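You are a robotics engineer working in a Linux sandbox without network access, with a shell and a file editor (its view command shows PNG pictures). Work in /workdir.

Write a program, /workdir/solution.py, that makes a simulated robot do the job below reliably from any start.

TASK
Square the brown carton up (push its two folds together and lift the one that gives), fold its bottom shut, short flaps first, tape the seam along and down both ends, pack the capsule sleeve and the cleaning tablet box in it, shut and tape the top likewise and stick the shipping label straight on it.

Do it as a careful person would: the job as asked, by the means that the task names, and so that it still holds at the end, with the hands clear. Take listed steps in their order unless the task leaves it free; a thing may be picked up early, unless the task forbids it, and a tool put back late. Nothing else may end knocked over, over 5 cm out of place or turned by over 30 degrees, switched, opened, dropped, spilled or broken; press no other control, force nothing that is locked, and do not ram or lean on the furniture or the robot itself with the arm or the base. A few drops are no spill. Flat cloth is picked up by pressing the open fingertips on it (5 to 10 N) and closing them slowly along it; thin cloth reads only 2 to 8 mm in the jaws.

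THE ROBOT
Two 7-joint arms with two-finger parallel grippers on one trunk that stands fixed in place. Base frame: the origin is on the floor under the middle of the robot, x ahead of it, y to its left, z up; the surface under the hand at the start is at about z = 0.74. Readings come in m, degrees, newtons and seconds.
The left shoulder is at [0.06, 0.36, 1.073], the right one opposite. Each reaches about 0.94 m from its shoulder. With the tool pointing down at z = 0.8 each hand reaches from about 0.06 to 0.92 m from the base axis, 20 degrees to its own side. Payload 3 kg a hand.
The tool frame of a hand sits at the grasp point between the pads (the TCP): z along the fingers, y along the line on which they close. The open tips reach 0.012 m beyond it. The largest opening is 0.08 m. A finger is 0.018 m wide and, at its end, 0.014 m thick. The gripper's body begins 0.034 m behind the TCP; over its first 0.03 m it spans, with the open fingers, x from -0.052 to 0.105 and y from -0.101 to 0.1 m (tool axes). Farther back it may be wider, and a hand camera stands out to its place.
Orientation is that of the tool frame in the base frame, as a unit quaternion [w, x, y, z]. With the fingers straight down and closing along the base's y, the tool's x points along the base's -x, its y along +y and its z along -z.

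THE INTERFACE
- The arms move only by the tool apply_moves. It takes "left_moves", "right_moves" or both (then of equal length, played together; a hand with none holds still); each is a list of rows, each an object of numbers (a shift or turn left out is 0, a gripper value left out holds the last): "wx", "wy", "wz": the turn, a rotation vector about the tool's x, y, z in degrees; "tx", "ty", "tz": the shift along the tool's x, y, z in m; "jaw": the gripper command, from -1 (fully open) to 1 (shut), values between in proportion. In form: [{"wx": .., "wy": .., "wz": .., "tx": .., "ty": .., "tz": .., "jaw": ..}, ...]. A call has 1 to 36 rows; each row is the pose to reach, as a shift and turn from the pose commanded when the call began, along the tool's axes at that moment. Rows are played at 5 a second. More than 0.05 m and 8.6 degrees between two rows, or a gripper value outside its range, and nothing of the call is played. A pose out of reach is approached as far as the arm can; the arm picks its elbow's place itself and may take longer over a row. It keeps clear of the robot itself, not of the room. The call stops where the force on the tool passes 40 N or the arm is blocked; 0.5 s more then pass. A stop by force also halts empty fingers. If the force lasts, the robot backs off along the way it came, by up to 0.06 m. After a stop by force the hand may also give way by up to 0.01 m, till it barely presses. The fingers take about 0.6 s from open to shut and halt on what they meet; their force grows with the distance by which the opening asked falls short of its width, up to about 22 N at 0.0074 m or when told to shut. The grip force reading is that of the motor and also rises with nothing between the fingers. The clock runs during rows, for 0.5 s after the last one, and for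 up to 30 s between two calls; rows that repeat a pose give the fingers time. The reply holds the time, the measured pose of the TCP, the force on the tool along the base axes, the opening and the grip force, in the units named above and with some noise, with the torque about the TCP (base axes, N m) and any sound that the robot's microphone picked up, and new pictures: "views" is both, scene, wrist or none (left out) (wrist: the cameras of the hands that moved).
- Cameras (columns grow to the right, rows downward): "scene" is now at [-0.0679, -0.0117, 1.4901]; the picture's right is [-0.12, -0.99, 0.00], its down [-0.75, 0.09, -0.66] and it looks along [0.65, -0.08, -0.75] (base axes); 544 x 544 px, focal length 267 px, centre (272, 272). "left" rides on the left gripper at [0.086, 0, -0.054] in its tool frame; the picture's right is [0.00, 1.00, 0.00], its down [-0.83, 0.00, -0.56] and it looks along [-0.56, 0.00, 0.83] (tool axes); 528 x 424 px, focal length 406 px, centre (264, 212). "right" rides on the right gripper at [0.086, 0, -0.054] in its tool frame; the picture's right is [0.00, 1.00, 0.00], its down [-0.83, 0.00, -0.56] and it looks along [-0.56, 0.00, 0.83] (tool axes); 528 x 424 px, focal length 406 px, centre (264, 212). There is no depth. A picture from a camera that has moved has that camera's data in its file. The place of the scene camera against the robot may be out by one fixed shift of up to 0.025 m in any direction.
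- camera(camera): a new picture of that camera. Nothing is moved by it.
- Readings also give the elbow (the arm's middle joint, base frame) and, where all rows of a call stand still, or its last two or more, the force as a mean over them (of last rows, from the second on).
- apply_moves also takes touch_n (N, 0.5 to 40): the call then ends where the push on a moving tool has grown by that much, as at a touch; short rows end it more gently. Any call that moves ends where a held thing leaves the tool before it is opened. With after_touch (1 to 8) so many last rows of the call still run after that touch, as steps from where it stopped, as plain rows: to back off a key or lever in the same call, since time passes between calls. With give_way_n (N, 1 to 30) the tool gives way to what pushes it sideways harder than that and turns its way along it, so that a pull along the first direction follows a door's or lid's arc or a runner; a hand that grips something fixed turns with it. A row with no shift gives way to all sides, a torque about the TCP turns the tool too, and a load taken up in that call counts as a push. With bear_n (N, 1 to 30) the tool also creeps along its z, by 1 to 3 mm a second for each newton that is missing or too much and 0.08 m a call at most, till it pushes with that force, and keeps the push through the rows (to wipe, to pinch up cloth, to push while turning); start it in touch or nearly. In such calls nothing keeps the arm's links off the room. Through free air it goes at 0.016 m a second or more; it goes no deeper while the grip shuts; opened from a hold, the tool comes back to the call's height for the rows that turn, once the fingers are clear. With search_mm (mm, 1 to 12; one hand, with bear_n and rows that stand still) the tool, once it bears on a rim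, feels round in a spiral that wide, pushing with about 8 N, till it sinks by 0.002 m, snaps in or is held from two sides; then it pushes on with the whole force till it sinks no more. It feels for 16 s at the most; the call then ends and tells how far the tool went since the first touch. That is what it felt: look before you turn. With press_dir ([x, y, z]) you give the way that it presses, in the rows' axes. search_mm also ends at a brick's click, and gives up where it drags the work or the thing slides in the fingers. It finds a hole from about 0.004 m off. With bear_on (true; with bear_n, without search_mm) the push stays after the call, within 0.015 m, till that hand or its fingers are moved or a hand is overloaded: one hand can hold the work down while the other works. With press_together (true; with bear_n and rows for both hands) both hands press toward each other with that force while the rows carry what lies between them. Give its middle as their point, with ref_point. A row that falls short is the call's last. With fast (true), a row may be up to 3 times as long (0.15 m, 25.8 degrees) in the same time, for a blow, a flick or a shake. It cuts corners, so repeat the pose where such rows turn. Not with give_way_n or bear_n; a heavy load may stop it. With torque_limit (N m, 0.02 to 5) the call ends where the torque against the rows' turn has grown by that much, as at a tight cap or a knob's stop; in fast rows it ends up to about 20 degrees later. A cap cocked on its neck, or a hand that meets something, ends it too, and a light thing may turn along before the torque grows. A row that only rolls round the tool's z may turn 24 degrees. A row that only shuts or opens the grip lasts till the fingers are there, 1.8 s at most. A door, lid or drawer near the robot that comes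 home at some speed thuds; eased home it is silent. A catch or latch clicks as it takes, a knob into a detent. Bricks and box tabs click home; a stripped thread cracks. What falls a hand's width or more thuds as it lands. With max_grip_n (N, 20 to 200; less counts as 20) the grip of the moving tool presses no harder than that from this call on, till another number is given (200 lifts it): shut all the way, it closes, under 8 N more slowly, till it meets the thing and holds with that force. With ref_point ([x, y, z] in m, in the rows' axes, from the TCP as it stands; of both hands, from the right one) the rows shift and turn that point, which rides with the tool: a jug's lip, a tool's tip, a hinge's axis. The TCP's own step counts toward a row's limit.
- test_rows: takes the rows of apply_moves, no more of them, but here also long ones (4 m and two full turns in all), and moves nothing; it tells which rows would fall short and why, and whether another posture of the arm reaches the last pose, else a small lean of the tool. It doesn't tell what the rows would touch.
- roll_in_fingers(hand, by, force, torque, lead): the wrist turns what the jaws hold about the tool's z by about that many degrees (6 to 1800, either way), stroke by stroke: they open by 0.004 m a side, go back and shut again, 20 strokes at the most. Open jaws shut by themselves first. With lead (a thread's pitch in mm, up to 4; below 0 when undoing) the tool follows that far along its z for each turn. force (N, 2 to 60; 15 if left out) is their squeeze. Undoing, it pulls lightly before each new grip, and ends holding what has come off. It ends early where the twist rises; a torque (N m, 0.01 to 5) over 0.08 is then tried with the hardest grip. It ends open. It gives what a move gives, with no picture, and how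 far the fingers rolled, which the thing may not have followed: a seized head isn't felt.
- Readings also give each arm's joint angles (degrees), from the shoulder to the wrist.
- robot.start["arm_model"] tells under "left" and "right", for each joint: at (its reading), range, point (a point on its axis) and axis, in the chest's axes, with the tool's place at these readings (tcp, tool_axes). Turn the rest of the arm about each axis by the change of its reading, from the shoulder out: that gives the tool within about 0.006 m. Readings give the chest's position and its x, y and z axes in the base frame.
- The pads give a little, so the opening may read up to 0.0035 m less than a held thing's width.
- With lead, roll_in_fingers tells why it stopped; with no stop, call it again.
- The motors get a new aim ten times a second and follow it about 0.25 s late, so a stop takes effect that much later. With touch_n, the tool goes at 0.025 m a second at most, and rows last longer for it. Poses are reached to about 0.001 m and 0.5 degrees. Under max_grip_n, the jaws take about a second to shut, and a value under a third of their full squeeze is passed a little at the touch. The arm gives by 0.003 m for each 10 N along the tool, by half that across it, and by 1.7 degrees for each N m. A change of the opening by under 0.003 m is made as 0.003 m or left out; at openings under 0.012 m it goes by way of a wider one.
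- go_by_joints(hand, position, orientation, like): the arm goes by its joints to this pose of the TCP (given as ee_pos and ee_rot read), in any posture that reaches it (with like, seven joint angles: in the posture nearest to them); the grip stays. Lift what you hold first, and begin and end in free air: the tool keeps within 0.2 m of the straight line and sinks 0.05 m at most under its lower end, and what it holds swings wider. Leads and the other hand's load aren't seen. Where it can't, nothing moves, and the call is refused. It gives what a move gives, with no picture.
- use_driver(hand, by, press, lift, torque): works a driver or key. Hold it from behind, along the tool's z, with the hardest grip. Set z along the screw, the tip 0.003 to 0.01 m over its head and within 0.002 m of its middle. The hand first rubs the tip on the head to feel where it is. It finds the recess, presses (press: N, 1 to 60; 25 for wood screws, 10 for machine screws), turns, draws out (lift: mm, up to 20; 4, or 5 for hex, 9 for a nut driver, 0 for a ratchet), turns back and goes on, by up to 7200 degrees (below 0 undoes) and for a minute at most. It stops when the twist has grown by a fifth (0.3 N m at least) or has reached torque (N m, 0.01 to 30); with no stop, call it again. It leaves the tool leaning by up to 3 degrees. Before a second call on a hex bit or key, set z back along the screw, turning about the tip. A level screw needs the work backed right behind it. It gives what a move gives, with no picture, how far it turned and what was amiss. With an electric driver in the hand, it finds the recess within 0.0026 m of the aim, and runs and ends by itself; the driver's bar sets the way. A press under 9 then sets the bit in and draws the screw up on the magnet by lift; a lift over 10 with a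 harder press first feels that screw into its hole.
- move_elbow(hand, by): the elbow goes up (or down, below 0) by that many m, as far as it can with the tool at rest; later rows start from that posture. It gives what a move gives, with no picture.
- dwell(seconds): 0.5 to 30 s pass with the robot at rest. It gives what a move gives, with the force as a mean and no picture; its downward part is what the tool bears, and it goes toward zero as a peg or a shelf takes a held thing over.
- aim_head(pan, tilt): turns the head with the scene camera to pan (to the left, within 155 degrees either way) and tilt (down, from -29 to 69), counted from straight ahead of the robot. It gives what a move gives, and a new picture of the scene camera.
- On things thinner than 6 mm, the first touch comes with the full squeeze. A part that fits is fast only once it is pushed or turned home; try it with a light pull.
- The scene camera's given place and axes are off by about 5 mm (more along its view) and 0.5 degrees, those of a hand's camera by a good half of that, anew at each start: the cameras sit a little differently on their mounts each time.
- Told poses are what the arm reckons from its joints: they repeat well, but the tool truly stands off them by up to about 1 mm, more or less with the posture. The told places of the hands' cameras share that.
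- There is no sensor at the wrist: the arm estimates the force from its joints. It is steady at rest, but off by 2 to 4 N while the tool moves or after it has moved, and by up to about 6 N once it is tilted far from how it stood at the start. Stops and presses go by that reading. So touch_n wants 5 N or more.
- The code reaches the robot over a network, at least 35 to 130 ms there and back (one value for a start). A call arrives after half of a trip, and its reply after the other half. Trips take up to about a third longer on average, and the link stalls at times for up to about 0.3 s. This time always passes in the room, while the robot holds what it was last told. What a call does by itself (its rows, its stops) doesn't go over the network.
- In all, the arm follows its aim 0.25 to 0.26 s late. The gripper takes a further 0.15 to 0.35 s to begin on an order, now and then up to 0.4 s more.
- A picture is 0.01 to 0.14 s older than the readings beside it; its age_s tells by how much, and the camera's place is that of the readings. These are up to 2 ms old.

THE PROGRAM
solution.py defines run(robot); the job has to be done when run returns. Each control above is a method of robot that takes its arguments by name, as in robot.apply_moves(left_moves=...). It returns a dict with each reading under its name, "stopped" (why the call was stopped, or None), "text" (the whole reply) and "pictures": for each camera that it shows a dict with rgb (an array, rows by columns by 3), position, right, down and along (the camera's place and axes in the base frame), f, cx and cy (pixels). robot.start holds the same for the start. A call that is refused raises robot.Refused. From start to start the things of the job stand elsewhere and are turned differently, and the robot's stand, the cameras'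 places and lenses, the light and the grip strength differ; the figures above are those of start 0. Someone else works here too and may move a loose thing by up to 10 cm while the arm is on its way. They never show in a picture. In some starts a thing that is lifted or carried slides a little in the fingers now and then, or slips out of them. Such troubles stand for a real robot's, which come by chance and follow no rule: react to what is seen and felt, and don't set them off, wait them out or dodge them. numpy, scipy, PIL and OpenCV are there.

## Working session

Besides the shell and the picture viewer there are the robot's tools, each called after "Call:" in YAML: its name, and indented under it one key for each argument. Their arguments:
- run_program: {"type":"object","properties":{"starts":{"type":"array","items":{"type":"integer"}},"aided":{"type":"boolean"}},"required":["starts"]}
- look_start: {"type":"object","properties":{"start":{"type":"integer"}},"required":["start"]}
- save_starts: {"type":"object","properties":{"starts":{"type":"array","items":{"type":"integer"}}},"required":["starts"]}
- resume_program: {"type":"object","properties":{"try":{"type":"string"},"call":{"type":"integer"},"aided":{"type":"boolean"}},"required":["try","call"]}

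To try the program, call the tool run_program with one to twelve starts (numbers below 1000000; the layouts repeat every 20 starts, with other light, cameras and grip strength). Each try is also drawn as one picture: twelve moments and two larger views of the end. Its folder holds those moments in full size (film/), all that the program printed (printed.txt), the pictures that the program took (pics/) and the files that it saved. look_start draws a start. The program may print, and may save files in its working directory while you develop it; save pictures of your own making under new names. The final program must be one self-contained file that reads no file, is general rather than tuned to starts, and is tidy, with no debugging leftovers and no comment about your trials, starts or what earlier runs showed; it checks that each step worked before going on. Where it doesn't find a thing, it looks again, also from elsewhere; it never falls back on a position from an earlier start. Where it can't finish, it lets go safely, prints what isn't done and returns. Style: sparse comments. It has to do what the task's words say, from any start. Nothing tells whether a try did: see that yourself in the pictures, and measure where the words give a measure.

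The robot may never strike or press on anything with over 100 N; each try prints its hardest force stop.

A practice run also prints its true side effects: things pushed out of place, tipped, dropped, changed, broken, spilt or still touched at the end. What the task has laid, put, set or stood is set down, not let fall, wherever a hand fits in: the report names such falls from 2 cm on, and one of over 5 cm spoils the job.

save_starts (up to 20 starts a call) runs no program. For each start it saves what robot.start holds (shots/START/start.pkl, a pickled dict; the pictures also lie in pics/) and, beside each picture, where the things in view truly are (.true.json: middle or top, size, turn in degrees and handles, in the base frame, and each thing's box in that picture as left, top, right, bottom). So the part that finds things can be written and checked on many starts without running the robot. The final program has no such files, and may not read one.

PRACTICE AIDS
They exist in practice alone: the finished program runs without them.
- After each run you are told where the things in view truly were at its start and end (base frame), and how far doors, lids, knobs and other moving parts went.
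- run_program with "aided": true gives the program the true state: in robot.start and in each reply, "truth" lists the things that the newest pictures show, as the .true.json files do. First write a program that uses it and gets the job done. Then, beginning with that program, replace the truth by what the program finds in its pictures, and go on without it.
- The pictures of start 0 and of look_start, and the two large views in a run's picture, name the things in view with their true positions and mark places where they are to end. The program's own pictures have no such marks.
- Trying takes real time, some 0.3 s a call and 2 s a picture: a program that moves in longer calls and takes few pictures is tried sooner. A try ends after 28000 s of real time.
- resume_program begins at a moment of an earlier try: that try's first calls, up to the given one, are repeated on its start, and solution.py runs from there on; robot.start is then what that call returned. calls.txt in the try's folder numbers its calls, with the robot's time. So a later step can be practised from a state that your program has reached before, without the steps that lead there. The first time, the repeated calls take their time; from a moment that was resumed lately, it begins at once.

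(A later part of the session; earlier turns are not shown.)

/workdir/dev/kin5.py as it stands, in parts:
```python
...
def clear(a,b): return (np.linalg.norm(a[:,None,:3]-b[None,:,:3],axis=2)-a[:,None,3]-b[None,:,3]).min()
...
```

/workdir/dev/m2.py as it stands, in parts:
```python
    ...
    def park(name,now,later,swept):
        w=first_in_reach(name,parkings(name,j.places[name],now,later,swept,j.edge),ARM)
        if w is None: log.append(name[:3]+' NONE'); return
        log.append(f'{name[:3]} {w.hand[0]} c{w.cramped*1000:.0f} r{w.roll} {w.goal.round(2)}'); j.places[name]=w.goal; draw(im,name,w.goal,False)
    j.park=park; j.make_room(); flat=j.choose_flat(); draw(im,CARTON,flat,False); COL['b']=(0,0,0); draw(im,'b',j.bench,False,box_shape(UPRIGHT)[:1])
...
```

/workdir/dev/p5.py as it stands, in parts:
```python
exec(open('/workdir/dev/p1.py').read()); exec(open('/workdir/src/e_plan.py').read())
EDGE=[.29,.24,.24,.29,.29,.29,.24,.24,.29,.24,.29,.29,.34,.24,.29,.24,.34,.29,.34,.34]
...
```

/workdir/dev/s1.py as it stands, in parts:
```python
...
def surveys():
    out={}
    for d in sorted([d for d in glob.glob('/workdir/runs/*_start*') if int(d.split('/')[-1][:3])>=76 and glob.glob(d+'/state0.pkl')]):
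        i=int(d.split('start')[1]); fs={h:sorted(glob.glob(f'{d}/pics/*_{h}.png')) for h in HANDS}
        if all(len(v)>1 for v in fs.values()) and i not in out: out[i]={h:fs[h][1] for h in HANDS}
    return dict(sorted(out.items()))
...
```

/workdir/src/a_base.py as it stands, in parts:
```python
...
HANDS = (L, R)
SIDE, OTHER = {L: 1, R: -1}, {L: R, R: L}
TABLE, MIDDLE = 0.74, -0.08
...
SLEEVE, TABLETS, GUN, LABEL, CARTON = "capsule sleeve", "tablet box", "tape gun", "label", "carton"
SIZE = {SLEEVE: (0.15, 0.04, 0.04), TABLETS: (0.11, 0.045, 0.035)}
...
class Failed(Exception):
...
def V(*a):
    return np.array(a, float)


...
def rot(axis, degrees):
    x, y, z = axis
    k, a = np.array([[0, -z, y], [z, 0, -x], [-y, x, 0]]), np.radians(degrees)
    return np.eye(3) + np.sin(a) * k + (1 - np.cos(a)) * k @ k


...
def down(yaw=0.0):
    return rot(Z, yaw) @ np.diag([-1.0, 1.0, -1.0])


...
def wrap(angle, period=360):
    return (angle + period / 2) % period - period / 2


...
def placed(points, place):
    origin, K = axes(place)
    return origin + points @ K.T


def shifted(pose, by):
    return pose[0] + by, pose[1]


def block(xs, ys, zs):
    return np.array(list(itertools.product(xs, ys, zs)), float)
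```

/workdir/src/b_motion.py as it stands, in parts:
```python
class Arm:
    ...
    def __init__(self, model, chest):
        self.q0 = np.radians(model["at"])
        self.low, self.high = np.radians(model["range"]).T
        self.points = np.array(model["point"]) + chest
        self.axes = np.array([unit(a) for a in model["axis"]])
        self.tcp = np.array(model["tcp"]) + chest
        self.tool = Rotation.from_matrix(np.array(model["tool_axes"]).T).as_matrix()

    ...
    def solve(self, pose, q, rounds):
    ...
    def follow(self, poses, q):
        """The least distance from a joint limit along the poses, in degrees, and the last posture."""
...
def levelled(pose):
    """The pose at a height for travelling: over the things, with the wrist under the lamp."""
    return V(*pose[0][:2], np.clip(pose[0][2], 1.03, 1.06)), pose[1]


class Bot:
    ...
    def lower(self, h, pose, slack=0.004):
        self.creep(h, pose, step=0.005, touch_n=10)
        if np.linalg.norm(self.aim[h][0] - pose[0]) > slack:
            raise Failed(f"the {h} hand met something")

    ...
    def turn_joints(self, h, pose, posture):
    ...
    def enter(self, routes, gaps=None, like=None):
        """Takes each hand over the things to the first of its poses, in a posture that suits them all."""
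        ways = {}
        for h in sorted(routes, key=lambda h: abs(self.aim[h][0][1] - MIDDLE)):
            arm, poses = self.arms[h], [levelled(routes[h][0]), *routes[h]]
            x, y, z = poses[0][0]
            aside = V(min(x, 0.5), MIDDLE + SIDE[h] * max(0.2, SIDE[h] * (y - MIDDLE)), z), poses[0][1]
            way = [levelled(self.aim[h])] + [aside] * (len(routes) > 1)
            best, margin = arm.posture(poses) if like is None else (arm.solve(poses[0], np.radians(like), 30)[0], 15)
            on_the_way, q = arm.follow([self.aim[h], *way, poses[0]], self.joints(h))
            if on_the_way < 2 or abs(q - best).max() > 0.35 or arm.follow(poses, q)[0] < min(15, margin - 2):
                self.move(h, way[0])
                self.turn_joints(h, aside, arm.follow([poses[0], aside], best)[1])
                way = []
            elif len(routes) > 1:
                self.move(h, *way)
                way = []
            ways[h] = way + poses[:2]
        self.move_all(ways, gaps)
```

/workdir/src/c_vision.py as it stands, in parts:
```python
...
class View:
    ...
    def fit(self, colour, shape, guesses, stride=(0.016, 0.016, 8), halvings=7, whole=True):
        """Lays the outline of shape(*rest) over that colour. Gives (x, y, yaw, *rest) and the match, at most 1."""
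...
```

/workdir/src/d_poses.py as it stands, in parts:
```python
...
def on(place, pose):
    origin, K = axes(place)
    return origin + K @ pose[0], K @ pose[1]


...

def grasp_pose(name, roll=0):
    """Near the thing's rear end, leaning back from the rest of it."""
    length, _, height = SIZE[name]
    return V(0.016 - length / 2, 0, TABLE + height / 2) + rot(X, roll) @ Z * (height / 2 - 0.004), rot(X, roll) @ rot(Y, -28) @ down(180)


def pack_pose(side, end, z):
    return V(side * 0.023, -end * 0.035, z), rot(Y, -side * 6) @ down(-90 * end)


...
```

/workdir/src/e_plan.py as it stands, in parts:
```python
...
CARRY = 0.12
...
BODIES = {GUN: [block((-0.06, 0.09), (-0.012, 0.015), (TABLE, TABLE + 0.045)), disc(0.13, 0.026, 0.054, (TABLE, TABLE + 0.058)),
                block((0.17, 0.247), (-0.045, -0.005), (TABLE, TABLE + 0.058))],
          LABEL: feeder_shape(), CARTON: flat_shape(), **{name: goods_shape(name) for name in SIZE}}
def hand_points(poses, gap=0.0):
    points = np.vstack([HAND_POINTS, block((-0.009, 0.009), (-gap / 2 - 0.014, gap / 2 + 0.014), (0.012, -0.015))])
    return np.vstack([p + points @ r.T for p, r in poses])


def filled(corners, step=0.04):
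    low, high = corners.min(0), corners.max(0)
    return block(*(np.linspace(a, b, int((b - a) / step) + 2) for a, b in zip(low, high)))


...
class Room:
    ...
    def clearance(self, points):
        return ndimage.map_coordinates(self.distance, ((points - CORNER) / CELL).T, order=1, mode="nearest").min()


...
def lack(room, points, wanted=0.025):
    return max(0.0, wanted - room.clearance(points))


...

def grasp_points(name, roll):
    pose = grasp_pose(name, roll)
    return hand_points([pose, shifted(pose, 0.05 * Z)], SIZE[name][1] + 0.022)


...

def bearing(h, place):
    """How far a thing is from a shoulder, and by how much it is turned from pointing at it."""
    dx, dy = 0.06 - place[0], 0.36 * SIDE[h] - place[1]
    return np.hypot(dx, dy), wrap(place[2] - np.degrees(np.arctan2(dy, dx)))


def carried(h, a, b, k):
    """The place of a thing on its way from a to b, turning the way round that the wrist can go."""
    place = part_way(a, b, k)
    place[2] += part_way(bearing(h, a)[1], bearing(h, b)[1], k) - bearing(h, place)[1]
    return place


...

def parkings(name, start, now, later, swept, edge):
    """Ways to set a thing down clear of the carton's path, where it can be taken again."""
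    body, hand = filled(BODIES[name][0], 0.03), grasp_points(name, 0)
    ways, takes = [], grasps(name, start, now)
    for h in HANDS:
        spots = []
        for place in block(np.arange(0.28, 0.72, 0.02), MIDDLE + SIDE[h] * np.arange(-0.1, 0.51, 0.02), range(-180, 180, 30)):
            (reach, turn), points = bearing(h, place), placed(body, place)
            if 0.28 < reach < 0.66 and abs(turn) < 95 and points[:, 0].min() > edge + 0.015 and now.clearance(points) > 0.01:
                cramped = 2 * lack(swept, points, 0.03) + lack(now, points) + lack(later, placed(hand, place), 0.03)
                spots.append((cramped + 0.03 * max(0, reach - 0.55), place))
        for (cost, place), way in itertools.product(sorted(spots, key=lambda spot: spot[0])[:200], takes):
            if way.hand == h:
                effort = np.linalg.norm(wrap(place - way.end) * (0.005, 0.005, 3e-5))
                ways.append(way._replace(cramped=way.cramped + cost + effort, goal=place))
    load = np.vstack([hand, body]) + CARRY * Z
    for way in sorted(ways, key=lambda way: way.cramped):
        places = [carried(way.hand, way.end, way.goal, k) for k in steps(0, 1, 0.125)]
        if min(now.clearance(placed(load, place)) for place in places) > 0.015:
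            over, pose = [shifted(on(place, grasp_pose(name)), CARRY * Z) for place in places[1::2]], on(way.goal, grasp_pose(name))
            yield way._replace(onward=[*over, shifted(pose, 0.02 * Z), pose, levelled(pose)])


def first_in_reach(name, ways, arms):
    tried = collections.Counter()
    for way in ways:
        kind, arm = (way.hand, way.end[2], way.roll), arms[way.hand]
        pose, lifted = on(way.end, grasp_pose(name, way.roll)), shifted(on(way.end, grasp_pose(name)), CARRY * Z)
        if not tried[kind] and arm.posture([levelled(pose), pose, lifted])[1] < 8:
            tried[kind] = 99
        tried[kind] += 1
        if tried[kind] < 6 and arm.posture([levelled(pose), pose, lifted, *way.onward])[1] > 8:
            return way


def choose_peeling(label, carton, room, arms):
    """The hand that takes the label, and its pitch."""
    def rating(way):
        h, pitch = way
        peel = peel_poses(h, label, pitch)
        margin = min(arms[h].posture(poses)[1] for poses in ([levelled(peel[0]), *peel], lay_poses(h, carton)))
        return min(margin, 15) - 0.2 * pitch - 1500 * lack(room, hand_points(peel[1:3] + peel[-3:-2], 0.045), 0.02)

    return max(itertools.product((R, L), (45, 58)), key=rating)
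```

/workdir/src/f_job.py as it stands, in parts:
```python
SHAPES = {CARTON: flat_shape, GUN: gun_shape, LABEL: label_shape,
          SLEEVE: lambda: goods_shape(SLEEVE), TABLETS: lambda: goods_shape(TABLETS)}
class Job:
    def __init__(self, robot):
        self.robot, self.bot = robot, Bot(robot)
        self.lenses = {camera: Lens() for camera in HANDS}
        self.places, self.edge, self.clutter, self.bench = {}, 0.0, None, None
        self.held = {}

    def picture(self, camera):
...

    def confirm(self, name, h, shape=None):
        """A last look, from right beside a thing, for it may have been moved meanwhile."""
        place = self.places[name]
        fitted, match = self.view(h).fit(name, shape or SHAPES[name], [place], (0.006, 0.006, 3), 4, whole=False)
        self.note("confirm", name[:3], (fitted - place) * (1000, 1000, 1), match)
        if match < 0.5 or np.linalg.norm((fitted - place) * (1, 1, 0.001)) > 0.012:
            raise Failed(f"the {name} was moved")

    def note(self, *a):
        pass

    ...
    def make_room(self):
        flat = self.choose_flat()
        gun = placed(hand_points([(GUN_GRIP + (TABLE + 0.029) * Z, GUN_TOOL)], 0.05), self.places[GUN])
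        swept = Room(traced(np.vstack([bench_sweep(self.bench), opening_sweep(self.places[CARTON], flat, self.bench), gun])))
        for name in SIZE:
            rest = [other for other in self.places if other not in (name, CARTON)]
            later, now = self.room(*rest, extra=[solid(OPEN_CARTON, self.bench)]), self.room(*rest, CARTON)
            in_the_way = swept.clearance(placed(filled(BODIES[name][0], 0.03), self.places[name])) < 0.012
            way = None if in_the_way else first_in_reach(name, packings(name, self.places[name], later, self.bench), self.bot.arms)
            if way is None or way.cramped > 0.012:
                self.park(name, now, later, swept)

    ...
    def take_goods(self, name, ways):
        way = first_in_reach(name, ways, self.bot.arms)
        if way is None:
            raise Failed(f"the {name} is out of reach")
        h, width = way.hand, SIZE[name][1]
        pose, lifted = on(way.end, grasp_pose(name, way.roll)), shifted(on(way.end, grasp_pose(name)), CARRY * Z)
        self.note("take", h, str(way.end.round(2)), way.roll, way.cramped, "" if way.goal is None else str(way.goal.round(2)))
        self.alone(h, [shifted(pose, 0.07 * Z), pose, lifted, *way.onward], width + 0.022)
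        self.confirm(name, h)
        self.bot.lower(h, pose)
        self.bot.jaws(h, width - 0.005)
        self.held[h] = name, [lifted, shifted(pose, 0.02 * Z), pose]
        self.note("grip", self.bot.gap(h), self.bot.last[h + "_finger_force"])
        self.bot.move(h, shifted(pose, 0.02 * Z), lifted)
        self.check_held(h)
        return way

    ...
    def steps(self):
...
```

```bash
cd /workdir && python - <<'EOF'
s=open('src/b_motion.py').read()
s=s.replace('''        self.low, self.high = np.radians(model["range"]).T
''','''        self.low, self.high = np.radians(model["range"]).T
        self.low[3] = max(self.low[3], np.radians(35))
''')
s=s.replace('''            x, y, z = poses[0][0]
            aside = V(min(x, 0.5), MIDDLE + SIDE[h] * max(0.2, SIDE[h] * (y - MIDDLE)), z), poses[0][1]
            way = [levelled(self.aim[h])] + [aside] * (len(routes) > 1)
            best, margin = arm.posture(poses) if like is None else (arm.solve(poses[0], np.radians(like), 30)[0], 15)
''','''            best, margin = arm.posture(poses) if like is None else (arm.solve(poses[0], np.radians(like), 30)[0], 15)
            x, y, _ = poses[0][0]
            for share in (1, 0.6, 0.3, 0):
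                aside = shifted(poses[0], share * V(min(0, 0.5 - x), SIDE[h] * max(0, 0.2 - SIDE[h] * (y - MIDDLE)), 0))
                slack, posture = arm.follow([poses[0], aside], best)
                if slack > 5:
                    break
            way = [levelled(self.aim[h])] + [aside] * (len(routes) > 1)
''')
s=s.replace('self.turn_joints(h, aside, arm.follow([poses[0], aside], best)[1])','self.turn_joints(h, aside, posture)')
open('src/b_motion.py','w').write(s)

s=open('src/d_poses.py').read()
a=s.index('def grasp_pose'); b=s.index('def pack_pose')
s=s[:a]+'''def grasp_pose(name, lean=28, roll=0):
    """Near the thing's rear end and leaning back from the rest of it, or more upright and nearer its middle."""
    length, _, height = SIZE[name]
    at = V((0.016 - length / 2) * lean / 28, 0, TABLE + height / 2) + rot(X, roll) @ Z * (height / 2 - 0.004)
    return at, rot(X, roll) @ rot(Y, -lean) @ down(180)


'''+s[b:]
open('src/d_poses.py','w').write(s)

s=open('src/e_plan.py').read()
a=s.index('def grasp_points'); b=s.index('def bearing')
s=s[:a]+'''def grasp_points(name, lean=28, roll=0):
    pose = grasp_pose(name, lean, roll)
    return hand_points([pose, shifted(pose, 0.05 * Z)], SIZE[name][1] + 0.022)


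Way = collections.namedtuple("Way", "cramped hand end lean roll onward goal")


def grasps(name, place, room, leans=(28,)):
    """The ways to take a thing, the roomiest first. `end` is its place as seen from the end that is held."""
    ways = []
    for h, end, lean, roll in itertools.product(HANDS, (place, place + V(0, 0, 180)), leans, (0, 14, -14)):
        cramped = 2 * lack(room, placed(grasp_points(name, lean, roll), end), 0.02) + 0.02 * max(0, SIDE[h] * (MIDDLE - end[1]))
        ways.append(Way(cramped + 0.0005 * abs(roll) + 0.00005 * abs(lean), h, end, lean, roll, [], None))
    return sorted(ways, key=lambda way: way.cramped)


'''+s[b:]
a=s.index('def parkings'); b=s.index('def choose_peeling')
s=s[:a]+'''def parkings(name, start, now, later, swept, edge):
    """Ways to set a thing down clear of the carton's path, where it can be taken again."""
    body, hand, upright = filled(BODIES[name][0], 0.03), grasp_points(name), grasp_points(name, 0)
    ways, takes = [], grasps(name, start, now, (0, 14, -14, 28))
    for h in HANDS:
        spots = []
        for place in block(np.arange(0.28, 0.72, 0.02), MIDDLE + SIDE[h] * np.arange(-0.1, 0.51, 0.02), range(-180, 180, 30)):
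            (reach, turn), points = bearing(h, place), placed(body, place)
            stretch = reach + 0.17 * np.cos(np.radians(turn))
            if reach > 0.28 and stretch < 0.73 and abs(turn) < 95 and points[:, 0].min() > edge + 0.015 and now.clearance(points) > 0.01:
                cramped = 2 * lack(swept, points, 0.03) + lack(now, points) + lack(later, placed(hand, place), 0.03)
                spots.append((cramped + lack(now, placed(upright, place), 0.02) + 0.03 * max(0, reach - 0.55), place))
        for (cost, place), way in itertools.product(sorted(spots, key=lambda spot: spot[0])[:100], takes):
            if way.hand == h:
                effort = np.linalg.norm(wrap(place - way.end) * (0.005, 0.005, 3e-5))
                ways.append(way._replace(cramped=way.cramped + cost + effort, goal=place))
    for way in sorted(ways, key=lambda way: way.cramped):
        places, load = [carried(way.hand, way.end, way.goal, k) for k in steps(0, 1, 0.125)], np.vstack([grasp_points(name, way.lean), body])
        if min(now.clearance(placed(load + CARRY * Z, place)) for place in places) > 0.015 and now.clearance(placed(load, way.goal)) > 0.008:
            *over, pose = [on(place, grasp_pose(name, way.lean)) for place in (*places[1::2], way.goal)]
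            yield way._replace(onward=[*(shifted(p, CARRY * Z) for p in over), shifted(pose, 0.02 * Z), pose, levelled(pose)])


def taking_poses(name, way):
    return on(way.end, grasp_pose(name, way.lean, way.roll)), shifted(on(way.end, grasp_pose(name, way.lean)), CARRY * Z)


def first_in_reach(name, ways, arms):
    tried = collections.Counter()
    for way in ways:
        kind, arm = (way.hand, way.end[2], way.lean, way.roll), arms[way.hand]
        pose, lifted = taking_poses(name, way)
        if not tried[kind] and arm.posture([levelled(pose), pose, lifted])[1] < 8:
            tried[kind] = 99
        tried[kind] += 1
        if tried[kind] < 4 and arm.posture([levelled(pose), pose, lifted, *way.onward])[1] > 8:
            return way


'''+s[b:]
open('src/e_plan.py','w').write(s)

s=open('src/f_job.py').read()
s=s.replace('''        way = first_in_reach(name, ways, self.bot.arms)
        if way is None:
            raise Failed(f"the {name} is out of reach")
        h, width = way.hand, SIZE[name][1]
        pose, lifted = on(way.end, grasp_pose(name, way.roll)), shifted(on(way.end, grasp_pose(name)), CARRY * Z)
        self.note("take", h, str(way.end.round(2)), way.roll,''','''        way = first_in_reach(name, (way for way in ways if (way.hand, way.lean, way.roll) not in self.blocked), self.bot.arms)
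        if way is None:
            raise Failed(f"the {name} is out of reach")
        h, width, (pose, lifted) = way.hand, SIZE[name][1], taking_poses(name, way)
        self.note("take", h, str(way.end.round(2)), way.lean, way.roll,''')
s=s.replace('''        self.confirm(name, h)
        self.bot.lower(h, pose)
''','''        self.confirm(name, h)
        self.blocked.add((h, way.lean, way.roll))
        self.bot.lower(h, pose)
        self.blocked.clear()
''')
s=s.replace('        self.held = {}\n','        self.held, self.blocked = {}, set()\n')
s=s.replace('if way is None or way.cramped > 0.012:','if way is None or way.roll or way.cramped > 0.02:')
s=s.replace('def confirm(self, name, h, shape=None):','def confirm(self, name, h, slack=(0.012, 0.012, 10)):').replace('fit(name, shape or SHAPES[name], [place], (0.006','fit(name, SHAPES[name], [place], (0.006')
s=s.replace('if match < 0.5 or np.linalg.norm((fitted - place) * (1, 1, 0.001)) > 0.012:','if match < 0.5 or np.any(abs(fitted - place) > slack):')
s=s.replace('''        for h in HANDS:
            self.confirm(CARTON, h)
''','''        self.confirm(CARTON, L, (0.05, 0.015, 6))
''')
open('src/f_job.py','w').write(s)
s=open('dev/m2.py').read()
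s=s.replace("r{w.roll} {w.goal.round(2)}","l{w.lean} r{w.roll} g{1000*now.clearance(placed(grasp_points(name,w.lean,w.roll),w.end)):.0f} {w.goal.round(2)}")
open('dev/m2.py','w').write(s)
s=open('dev/s1.py').read()
s=s.replace("and glob.glob(d+'/state0.pkl')]","and (glob.glob(d+'/state0.pkl') or '086' in d)]").replace("i=int(d.split('start')[1]);","i=int(d.split('start')[1])%20;")
open('dev/s1.py','w').write(s)
EOF
cd dev && time python m2.py
```

```text
0 [ 0.43 -0.16 -2.  ] [ 0.43  -0.165  5.   ] cl [10 47 20 28] | cap l c10 l14 r-14 g38 [ 0.34  0.22 90.  ] | tab r c6 l0 r0 g50 [  0.64  -0.18 150.  ] | pack  l1 r1 8s
1 [ 0.43 -0.07 -2.  ] [ 0.46 -0.03 15.  ] cl [ 5  1  0 18] | tab l c7 l0 r0 g27 [  0.68   0.28 120.  ] | pack  l15 l1 5s
2 [ 0.44 -0.17 -2.  ] [ 0.475 -0.18  20.   ] cl [17  7 20 17] | cap r c7 l0 r0 g25 [ 0.7  -0.52 90.  ] | tab r c41 l0 r0 g21 [   0.3     0.02 -120.  ] | pack  r1 l1 7s
3 [ 0.42 -0.07 -5.  ] [ 0.445  0.    -5.   ] cl [23 39 26 13] | cap r c15 l14 r0 g22 [ 0.32 -0.58 90.  ] | tab r c13 l0 r0 g51 [  0.62  -0.2  150.  ] | pack  r1 r2 8s
4 [ 0.42 -0.11 -2.  ] [ 0.43  -0.075 10.   ] cl [10 32 22 30] | cap l c0 l0 r0 g45 [   0.42    0.3  -150.  ] | tab r c14 l-14 r0 g24 [  0.64  -0.16 120.  ] | pack  l1 r1 5s
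5 [ 0.43 -0.11 -2.  ] [ 0.445 -0.15   0.   ] cl [26 40 26 37] | cap l c1 l0 r0 g25 [   0.46    0.2  -180.  ] | tab r c9 l28 r0 g25 [  0.64  -0.4  -90.  ] | pack  l1 r1 5s
6 [ 0.43 -0.13 -2.  ] [ 0.43  -0.135  5.   ] cl [32 33 28 52] | cap l c2 l0 r0 g27 [   0.62    0.18 -120.  ] | tab r c19 l0 r0 g22 [  0.62  -0.04 -90.  ] | pack  l1 l9 7s
7 [ 0.43 -0.12 -2.  ] [  0.46  -0.12 -15.  ] cl [ 8 58 10 71] | cap l c2 l0 r0 g43 [  0.6    0.26 150.  ] | tab r c4 l28 r0 g22 [  0.66  -0.38 -90.  ] | pack  l1 r1 5s
8 [ 0.42 -0.05 -2.  ] [ 0.415 -0.03   5.   ] cl [ 8 43 22 30] | cap l c3 l14 r0 g42 [  0.36   0.4  120.  ] | tab r c7 l28 r0 g30 [  0.62  -0.12 120.  ] | pack  l1 r1 5s
9 [ 0.43 -0.11  4.  ] [ 0.4   -0.075  5.   ] cl [17 41 22 52] | cap l c3 l14 r0 g22 [  0.36   0.34 120.  ] | tab r c6 l0 r0 g56 [   0.7    -0.56 -120.  ] | pack  l1 r1 6s
10 [ 0.435 -0.1   -2.   ] [ 0.446 -0.121  0.   ] cl [18 33 26 38] | cap l c4 l28 r0 g25 [ 0.38  0.26 90.  ] | tab l c17 l0 r0 g22 [  0.46   0.36 150.  ] | pack  l1 l6 5s
11 [ 0.43 -0.15 -5.  ] [ 0.43 -0.15  5.  ] cl [20 24 30 18] | tab r c11 l-14 r0 g22 [  0.62  -0.06 -90.  ] | pack  l1 l1 5s
12 [ 0.43 -0.1  -2.  ] [ 0.499 -0.051 10.   ] cl [36 45 47 32] | cap r c11 l28 r0 g28 [ 0.36 -0.48 90.  ] | tab r c35 l0 r14 g20 [   0.66   -0.28 -120.  ] | pack  r1 r23 7s
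13 [ 0.45 -0.12 -2.  ] [ 0.49  -0.135 15.   ] cl [10 26 18 57] | cap l c3 l28 r0 g28 [ 0.34  0.2  60.  ] | tab r c3 l0 r0 g23 [   0.68   -0.42 -120.  ] | pack  l1 r1 5s
14 [ 0.43 -0.1  -2.  ] [ 0.448 -0.117  0.   ] cl [18 35 27 38] | cap l c10 l14 r-14 g20 [ 0.38  0.26 90.  ] | tab l c25 l-14 r0 g18 [  0.48   0.36 150.  ] | pack  l1 l7 6s
real	1m43.971s
user	1m40.355s
sys	0m1.474s
```

```bash
cd /workdir && wc -l src/*.py
```

```text
   89 src/a_base.py
  192 src/b_motion.py
  248 src/c_vision.py
  148 src/d_poses.py
  231 src/e_plan.py
  404 src/f_job.py
  156 src/z_dev.py
 1468 total
```

```bash
cd /workdir && cat src/a_base.py src/b_motion.py
```

```text
import collections
import contextlib
import itertools

import cv2
import numpy as np
from scipy import ndimage
from scipy.spatial.transform import Rotation, Slerp

X, Y, Z = np.eye(3)
L, R = "left", "right"
HANDS = (L, R)
SIDE, OTHER = {L: 1, R: -1}, {L: R, R: L}
TABLE, MIDDLE = 0.74, -0.08

# A place is (x, y, yaw). The carton's x runs across its seam, its y along it.
HALF = np.array([0.0735, 0.1035, 0.0528])
FLAP = 0.071
UPSIDE_DOWN, LYING, UPRIGHT = TABLE + 0.121, TABLE + 0.0735, TABLE + 0.053
SLEEVE, TABLETS, GUN, LABEL, CARTON = "capsule sleeve", "tablet box", "tape gun", "label", "carton"
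SIZE = {SLEEVE: (0.15, 0.04, 0.04), TABLETS: (0.11, 0.045, 0.035)}
LABEL_HALF, LABEL_Z, LABEL_ACROSS = (0.057, 0.038), TABLE + 0.075, 0.028


class Failed(Exception):
    pass


def V(*a):
    return np.array(a, float)


def unit(v):
    return np.asarray(v, float) / np.linalg.norm(v)


def rot(axis, degrees):
    x, y, z = axis
    k, a = np.array([[0, -z, y], [z, 0, -x], [-y, x, 0]]), np.radians(degrees)
    return np.eye(3) + np.sin(a) * k + (1 - np.cos(a)) * k @ k


def frame(z, x):
    z = unit(z)
    x = unit(x - z * (x @ z))
    return np.column_stack([x, np.cross(z, x), z])


def down(yaw=0.0):
    return rot(Z, yaw) @ np.diag([-1.0, 1.0, -1.0])


def turn_between(a, b):
    return np.degrees(np.arccos(np.clip((np.trace(a.T @ b) - 1) / 2, -1, 1)))


def wrap(angle, period=360):
    return (angle + period / 2) % period - period / 2


def ramp(x, a, b):
    return float(np.clip((x - a) / (b - a), 0, 1))


def steps(a, b, size):
    return np.linspace(a, b, int(np.ceil(abs(b - a) / size)) + 1)[1:]


def part_way(a, b, k):
    return np.asarray(a) + (np.asarray(b) - a) * k


def axes(place, z=0.0):
    return V(place[0], place[1], z), rot(Z, place[2])


def placed(points, place):
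    origin, K = axes(place)
    return origin + points @ K.T


def shifted(pose, by):
    return pose[0] + by, pose[1]


def block(xs, ys, zs):
    return np.array(list(itertools.product(xs, ys, zs)), float)


class Arm:
    """Kinematics, to choose postures that keep the elbow up and the joints off their limits."""

    def __init__(self, model, chest):
        self.q0 = np.radians(model["at"])
        self.low, self.high = np.radians(model["range"]).T
        self.low[3] = max(self.low[3], np.radians(35))
        self.points = np.array(model["point"]) + chest
        self.axes = np.array([unit(a) for a in model["axis"]])
        self.tcp = np.array(model["tcp"]) + chest
        self.tool = Rotation.from_matrix(np.array(model["tool_axes"]).T).as_matrix()

    def forward(self, q):
        r, t, points, spins = np.eye(3), np.zeros(3), [], []
        for point, axis, angle in zip(self.points, self.axes, np.degrees(q - self.q0)):
            points.append(r @ point + t)
            spins.append(r @ axis)
            m = rot(spins[-1], angle)
            r, t = m @ r, m @ (t - points[-1]) + points[-1]
        p = r @ self.tcp + t
        return p, r @ self.tool, np.vstack([np.cross(spins, p - points).T, 0.3 * np.transpose(spins)])

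    def solve(self, pose, q, rounds):
        for _ in range(rounds):
            at, tool, jac = self.forward(q)
            miss = np.r_[pose[0] - at, 0.3 * Rotation.from_matrix(pose[1] @ tool.T).as_rotvec()]
            if np.linalg.norm(miss) < 3e-4:
                break
            dq = jac.T @ np.linalg.solve(jac @ jac.T + 1e-4 * np.eye(6), miss)
            q = np.clip(q + dq * min(1, 0.4 / abs(dq).max()), self.low, self.high)
        return q, np.linalg.norm(miss)

    def follow(self, poses, q):
        """The least distance from a joint limit along the poses, in degrees, and the last posture."""
        least = 180.0
        for pose in poses[:1] + path(poses[0], poses[1:], 0.07, 16):
            q, miss = self.solve(pose, q, 12)
            least = min(least, np.degrees(np.minimum(q - self.low, self.high - q)).min() - 1000 * miss)
            if least < -10:
                break
        return least, q

    def posture(self, poses):
        """A natural posture at poses[0] from which the arm can follow them all, and its margin."""
        found = []
        for twist, roll in itertools.product((0, 70, -70), (-150, -45, 60)):
            q = np.radians([20, 10, 0, 130, twist, 60, roll])
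            for _ in range(3):
                q[2] = 0
                q, miss = self.solve(poses[0], q, 15)
            if all(abs(q - other).max() > 0.3 for other in found):
                found.append(q)
        margins = [self.follow(poses, q)[0] for q in found]
        costs = [abs(q[2]) + abs(q[0]) / 2 + max(0, abs(q[4]) - 1.8) + max(0, -q[5]) / 2 - min(m, 20) / 50 + 3 * (m < 0)
                 for q, m in zip(found, margins)]
        return found[np.argmin(costs)], margins[np.argmin(costs)]


def between(a, b, shares):
    turns = Slerp([0, 1], Rotation.from_matrix([a[1], b[1]]))(shares).as_matrix()
    return [(a[0] + (b[0] - a[0]) * k, r) for k, r in zip(shares, turns)]


def path(start, poses, step, turn=8.0):
    out = []
    for a, b in zip([start, *poses], poses):
        n = int(max(np.linalg.norm(b[0] - a[0]) / step, turn_between(a[1], b[1]) / turn) + 0.99)
        out += between(a, b, np.linspace(0, 1, n + 1)[1:]) if n else []
    return out or list(poses[-1:])


def levelled(pose):
    """The pose at a height for travelling: over the things, with the wrist under the lamp."""
    return V(*pose[0][:2], np.clip(pose[0][2], 1.03, 1.06)), pose[1]


class Bot:
    def __init__(self, robot):
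        self.robot, self.last, self.heard = robot, robot.start, ""
        self.arms = {h: Arm(robot.start["arm_model"][h], np.array(robot.start["chest position"])) for h in HANDS}
        self.aim = {h: self.pose(h) for h in HANDS}

    def pose(self, h):
        w, x, y, z = self.last[h + "_ee_rot"]
        return V(*self.last[h + "_ee_pos"]), Rotation.from_quat([x, y, z, w]).as_matrix()

    def force(self, h):
        return V(*self.last[h + "_contact_force"])

    def joints(self, h):
        return np.radians(self.last[h + "_joint angles"])

    def gap(self, h):
        return self.last[h + "_finger_gap"]

    def sync(self, *hands):
        self.aim.update({h: self.pose(h) for h in hands})

    def take(self, reply, touching=False):
        self.last = reply
        self.heard += " ".join(line for line in reply["text"].split("\n") if "heard" in line)
        if reply["stopped"]:
            self.sync(*HANDS)
            if not touching:
                raise Failed(f"the arm was stopped: {reply['stopped']}")

    def rows(self, h, poses, gaps):
        at, tool = self.aim[h]
        rows = []
        for (p, r), gap in zip(poses, gaps):
            move = (*tool.T @ (p - at), *np.degrees(Rotation.from_matrix(tool.T @ r).as_rotvec()))
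            rows.append(dict(zip(("tx", "ty", "tz", "wx", "wy", "wz"), map(float, move))))
            if gap is not None:
                rows[-1]["jaw"] = float(np.clip(1 - gap / 0.04, -1, 1))
        return rows

    def play(self, paths, gaps=None, **options):
        """Plays one pose a row for each hand in paths; gaps holds an opening, or one for each row."""
        count = max(map(len, paths.values()))
        paths = {h: poses + poses[-1:] * (count - len(poses)) for h, poses in paths.items()}
        gaps = {h: np.broadcast_to((gaps or {}).get(h), count) for h in paths}
        for i in range(0, count, 36):
            moves = {h + "_moves": self.rows(h, poses[i:i + 36], gaps[h][i:]) for h, poses in paths.items()}
            self.aim.update({h: poses[i:i + 36][-1] for h, poses in paths.items()})
            self.take(self.robot.apply_moves(**moves, **options), "touch_n" in options)
            if self.last["stopped"]:
                return
            for h in paths:
                (p, r), (aim, tool) = self.pose(h), self.aim[h]
                if np.linalg.norm(p - aim) > 0.015 or turn_between(r, tool) > 6:
                    self.sync(*HANDS)
                    raise Failed(f"the {h} arm fell short")

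    def creep(self, h, *poses, step=0.004, gap=None, **options):
        self.play({h: path(self.aim[h], poses, step)}, {h: gap}, **options)

    def lower(self, h, pose, slack=0.004):
        self.creep(h, pose, step=0.005, touch_n=10)
        if np.linalg.norm(self.aim[h][0] - pose[0]) > slack:
            raise Failed(f"the {h} hand met something")

    def move_all(self, routes, gaps=None, step=0.045):
        paths = {}
        for h, poses in routes.items():
            *early, before, end = [self.aim[h]] + path(self.aim[h], poses, step)
            paths[h] = (early + [before])[1:] + between(before, end, (0.6, 0.9, 1.0))
        self.play(paths, gaps)

    def move(self, h, *poses, step=0.045, gap=None):
        self.move_all({h: poses}, {h: gap}, step)

    def jaws(self, h, gap):
        self.play({h: [self.aim[h]] * 6}, {h: gap})

    def dwell(self, seconds):
        self.take(self.robot.dwell(seconds=seconds))

    def turn_joints(self, h, pose, posture):
        x, y, z, w = Rotation.from_matrix(pose[1]).as_quat().tolist()
        try:
            reply = self.robot.go_by_joints(hand=h, position=pose[0].tolist(), orientation=[w, x, y, z], like=np.degrees(posture).tolist())
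        except self.robot.Refused:
            way = [self.arms[h].forward(part_way(self.joints(h), posture, k)) for k in steps(0, 0.9, 0.1)]
            return self.move(h, *map(levelled, way), pose)
        self.aim[h] = pose
        self.take(reply)

    def enter(self, routes, gaps=None, like=None):
        """Takes each hand over the things to the first of its poses, in a posture that suits them all."""
        ways = {}
        for h in sorted(routes, key=lambda h: abs(self.aim[h][0][1] - MIDDLE)):
            arm, poses = self.arms[h], [levelled(routes[h][0]), *routes[h]]
            best, margin = arm.posture(poses) if like is None else (arm.solve(poses[0], np.radians(like), 30)[0], 15)
            x, y, _ = poses[0][0]
            for share in (1, 0.6, 0.3, 0):
                aside = shifted(poses[0], share * V(min(0, 0.5 - x), SIDE[h] * max(0, 0.2 - SIDE[h] * (y - MIDDLE)), 0))
                slack, posture = arm.follow([poses[0], aside], best)
                if slack > 5:
                    break
            way = [levelled(self.aim[h])] + [aside] * (len(routes) > 1)
            on_the_way, q = arm.follow([self.aim[h], *way, poses[0]], self.joints(h))
            if on_the_way < 2 or abs(q - best).max() > 0.35 or arm.follow(poses, q)[0] < min(15, margin - 2):
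                self.move(h, way[0])
                self.turn_joints(h, aside, posture)
                way = []
            elif len(routes) > 1:
                self.move(h, *way)
                way = []
            ways[h] = way + poses[:2]
        self.move_all(ways, gaps)
```

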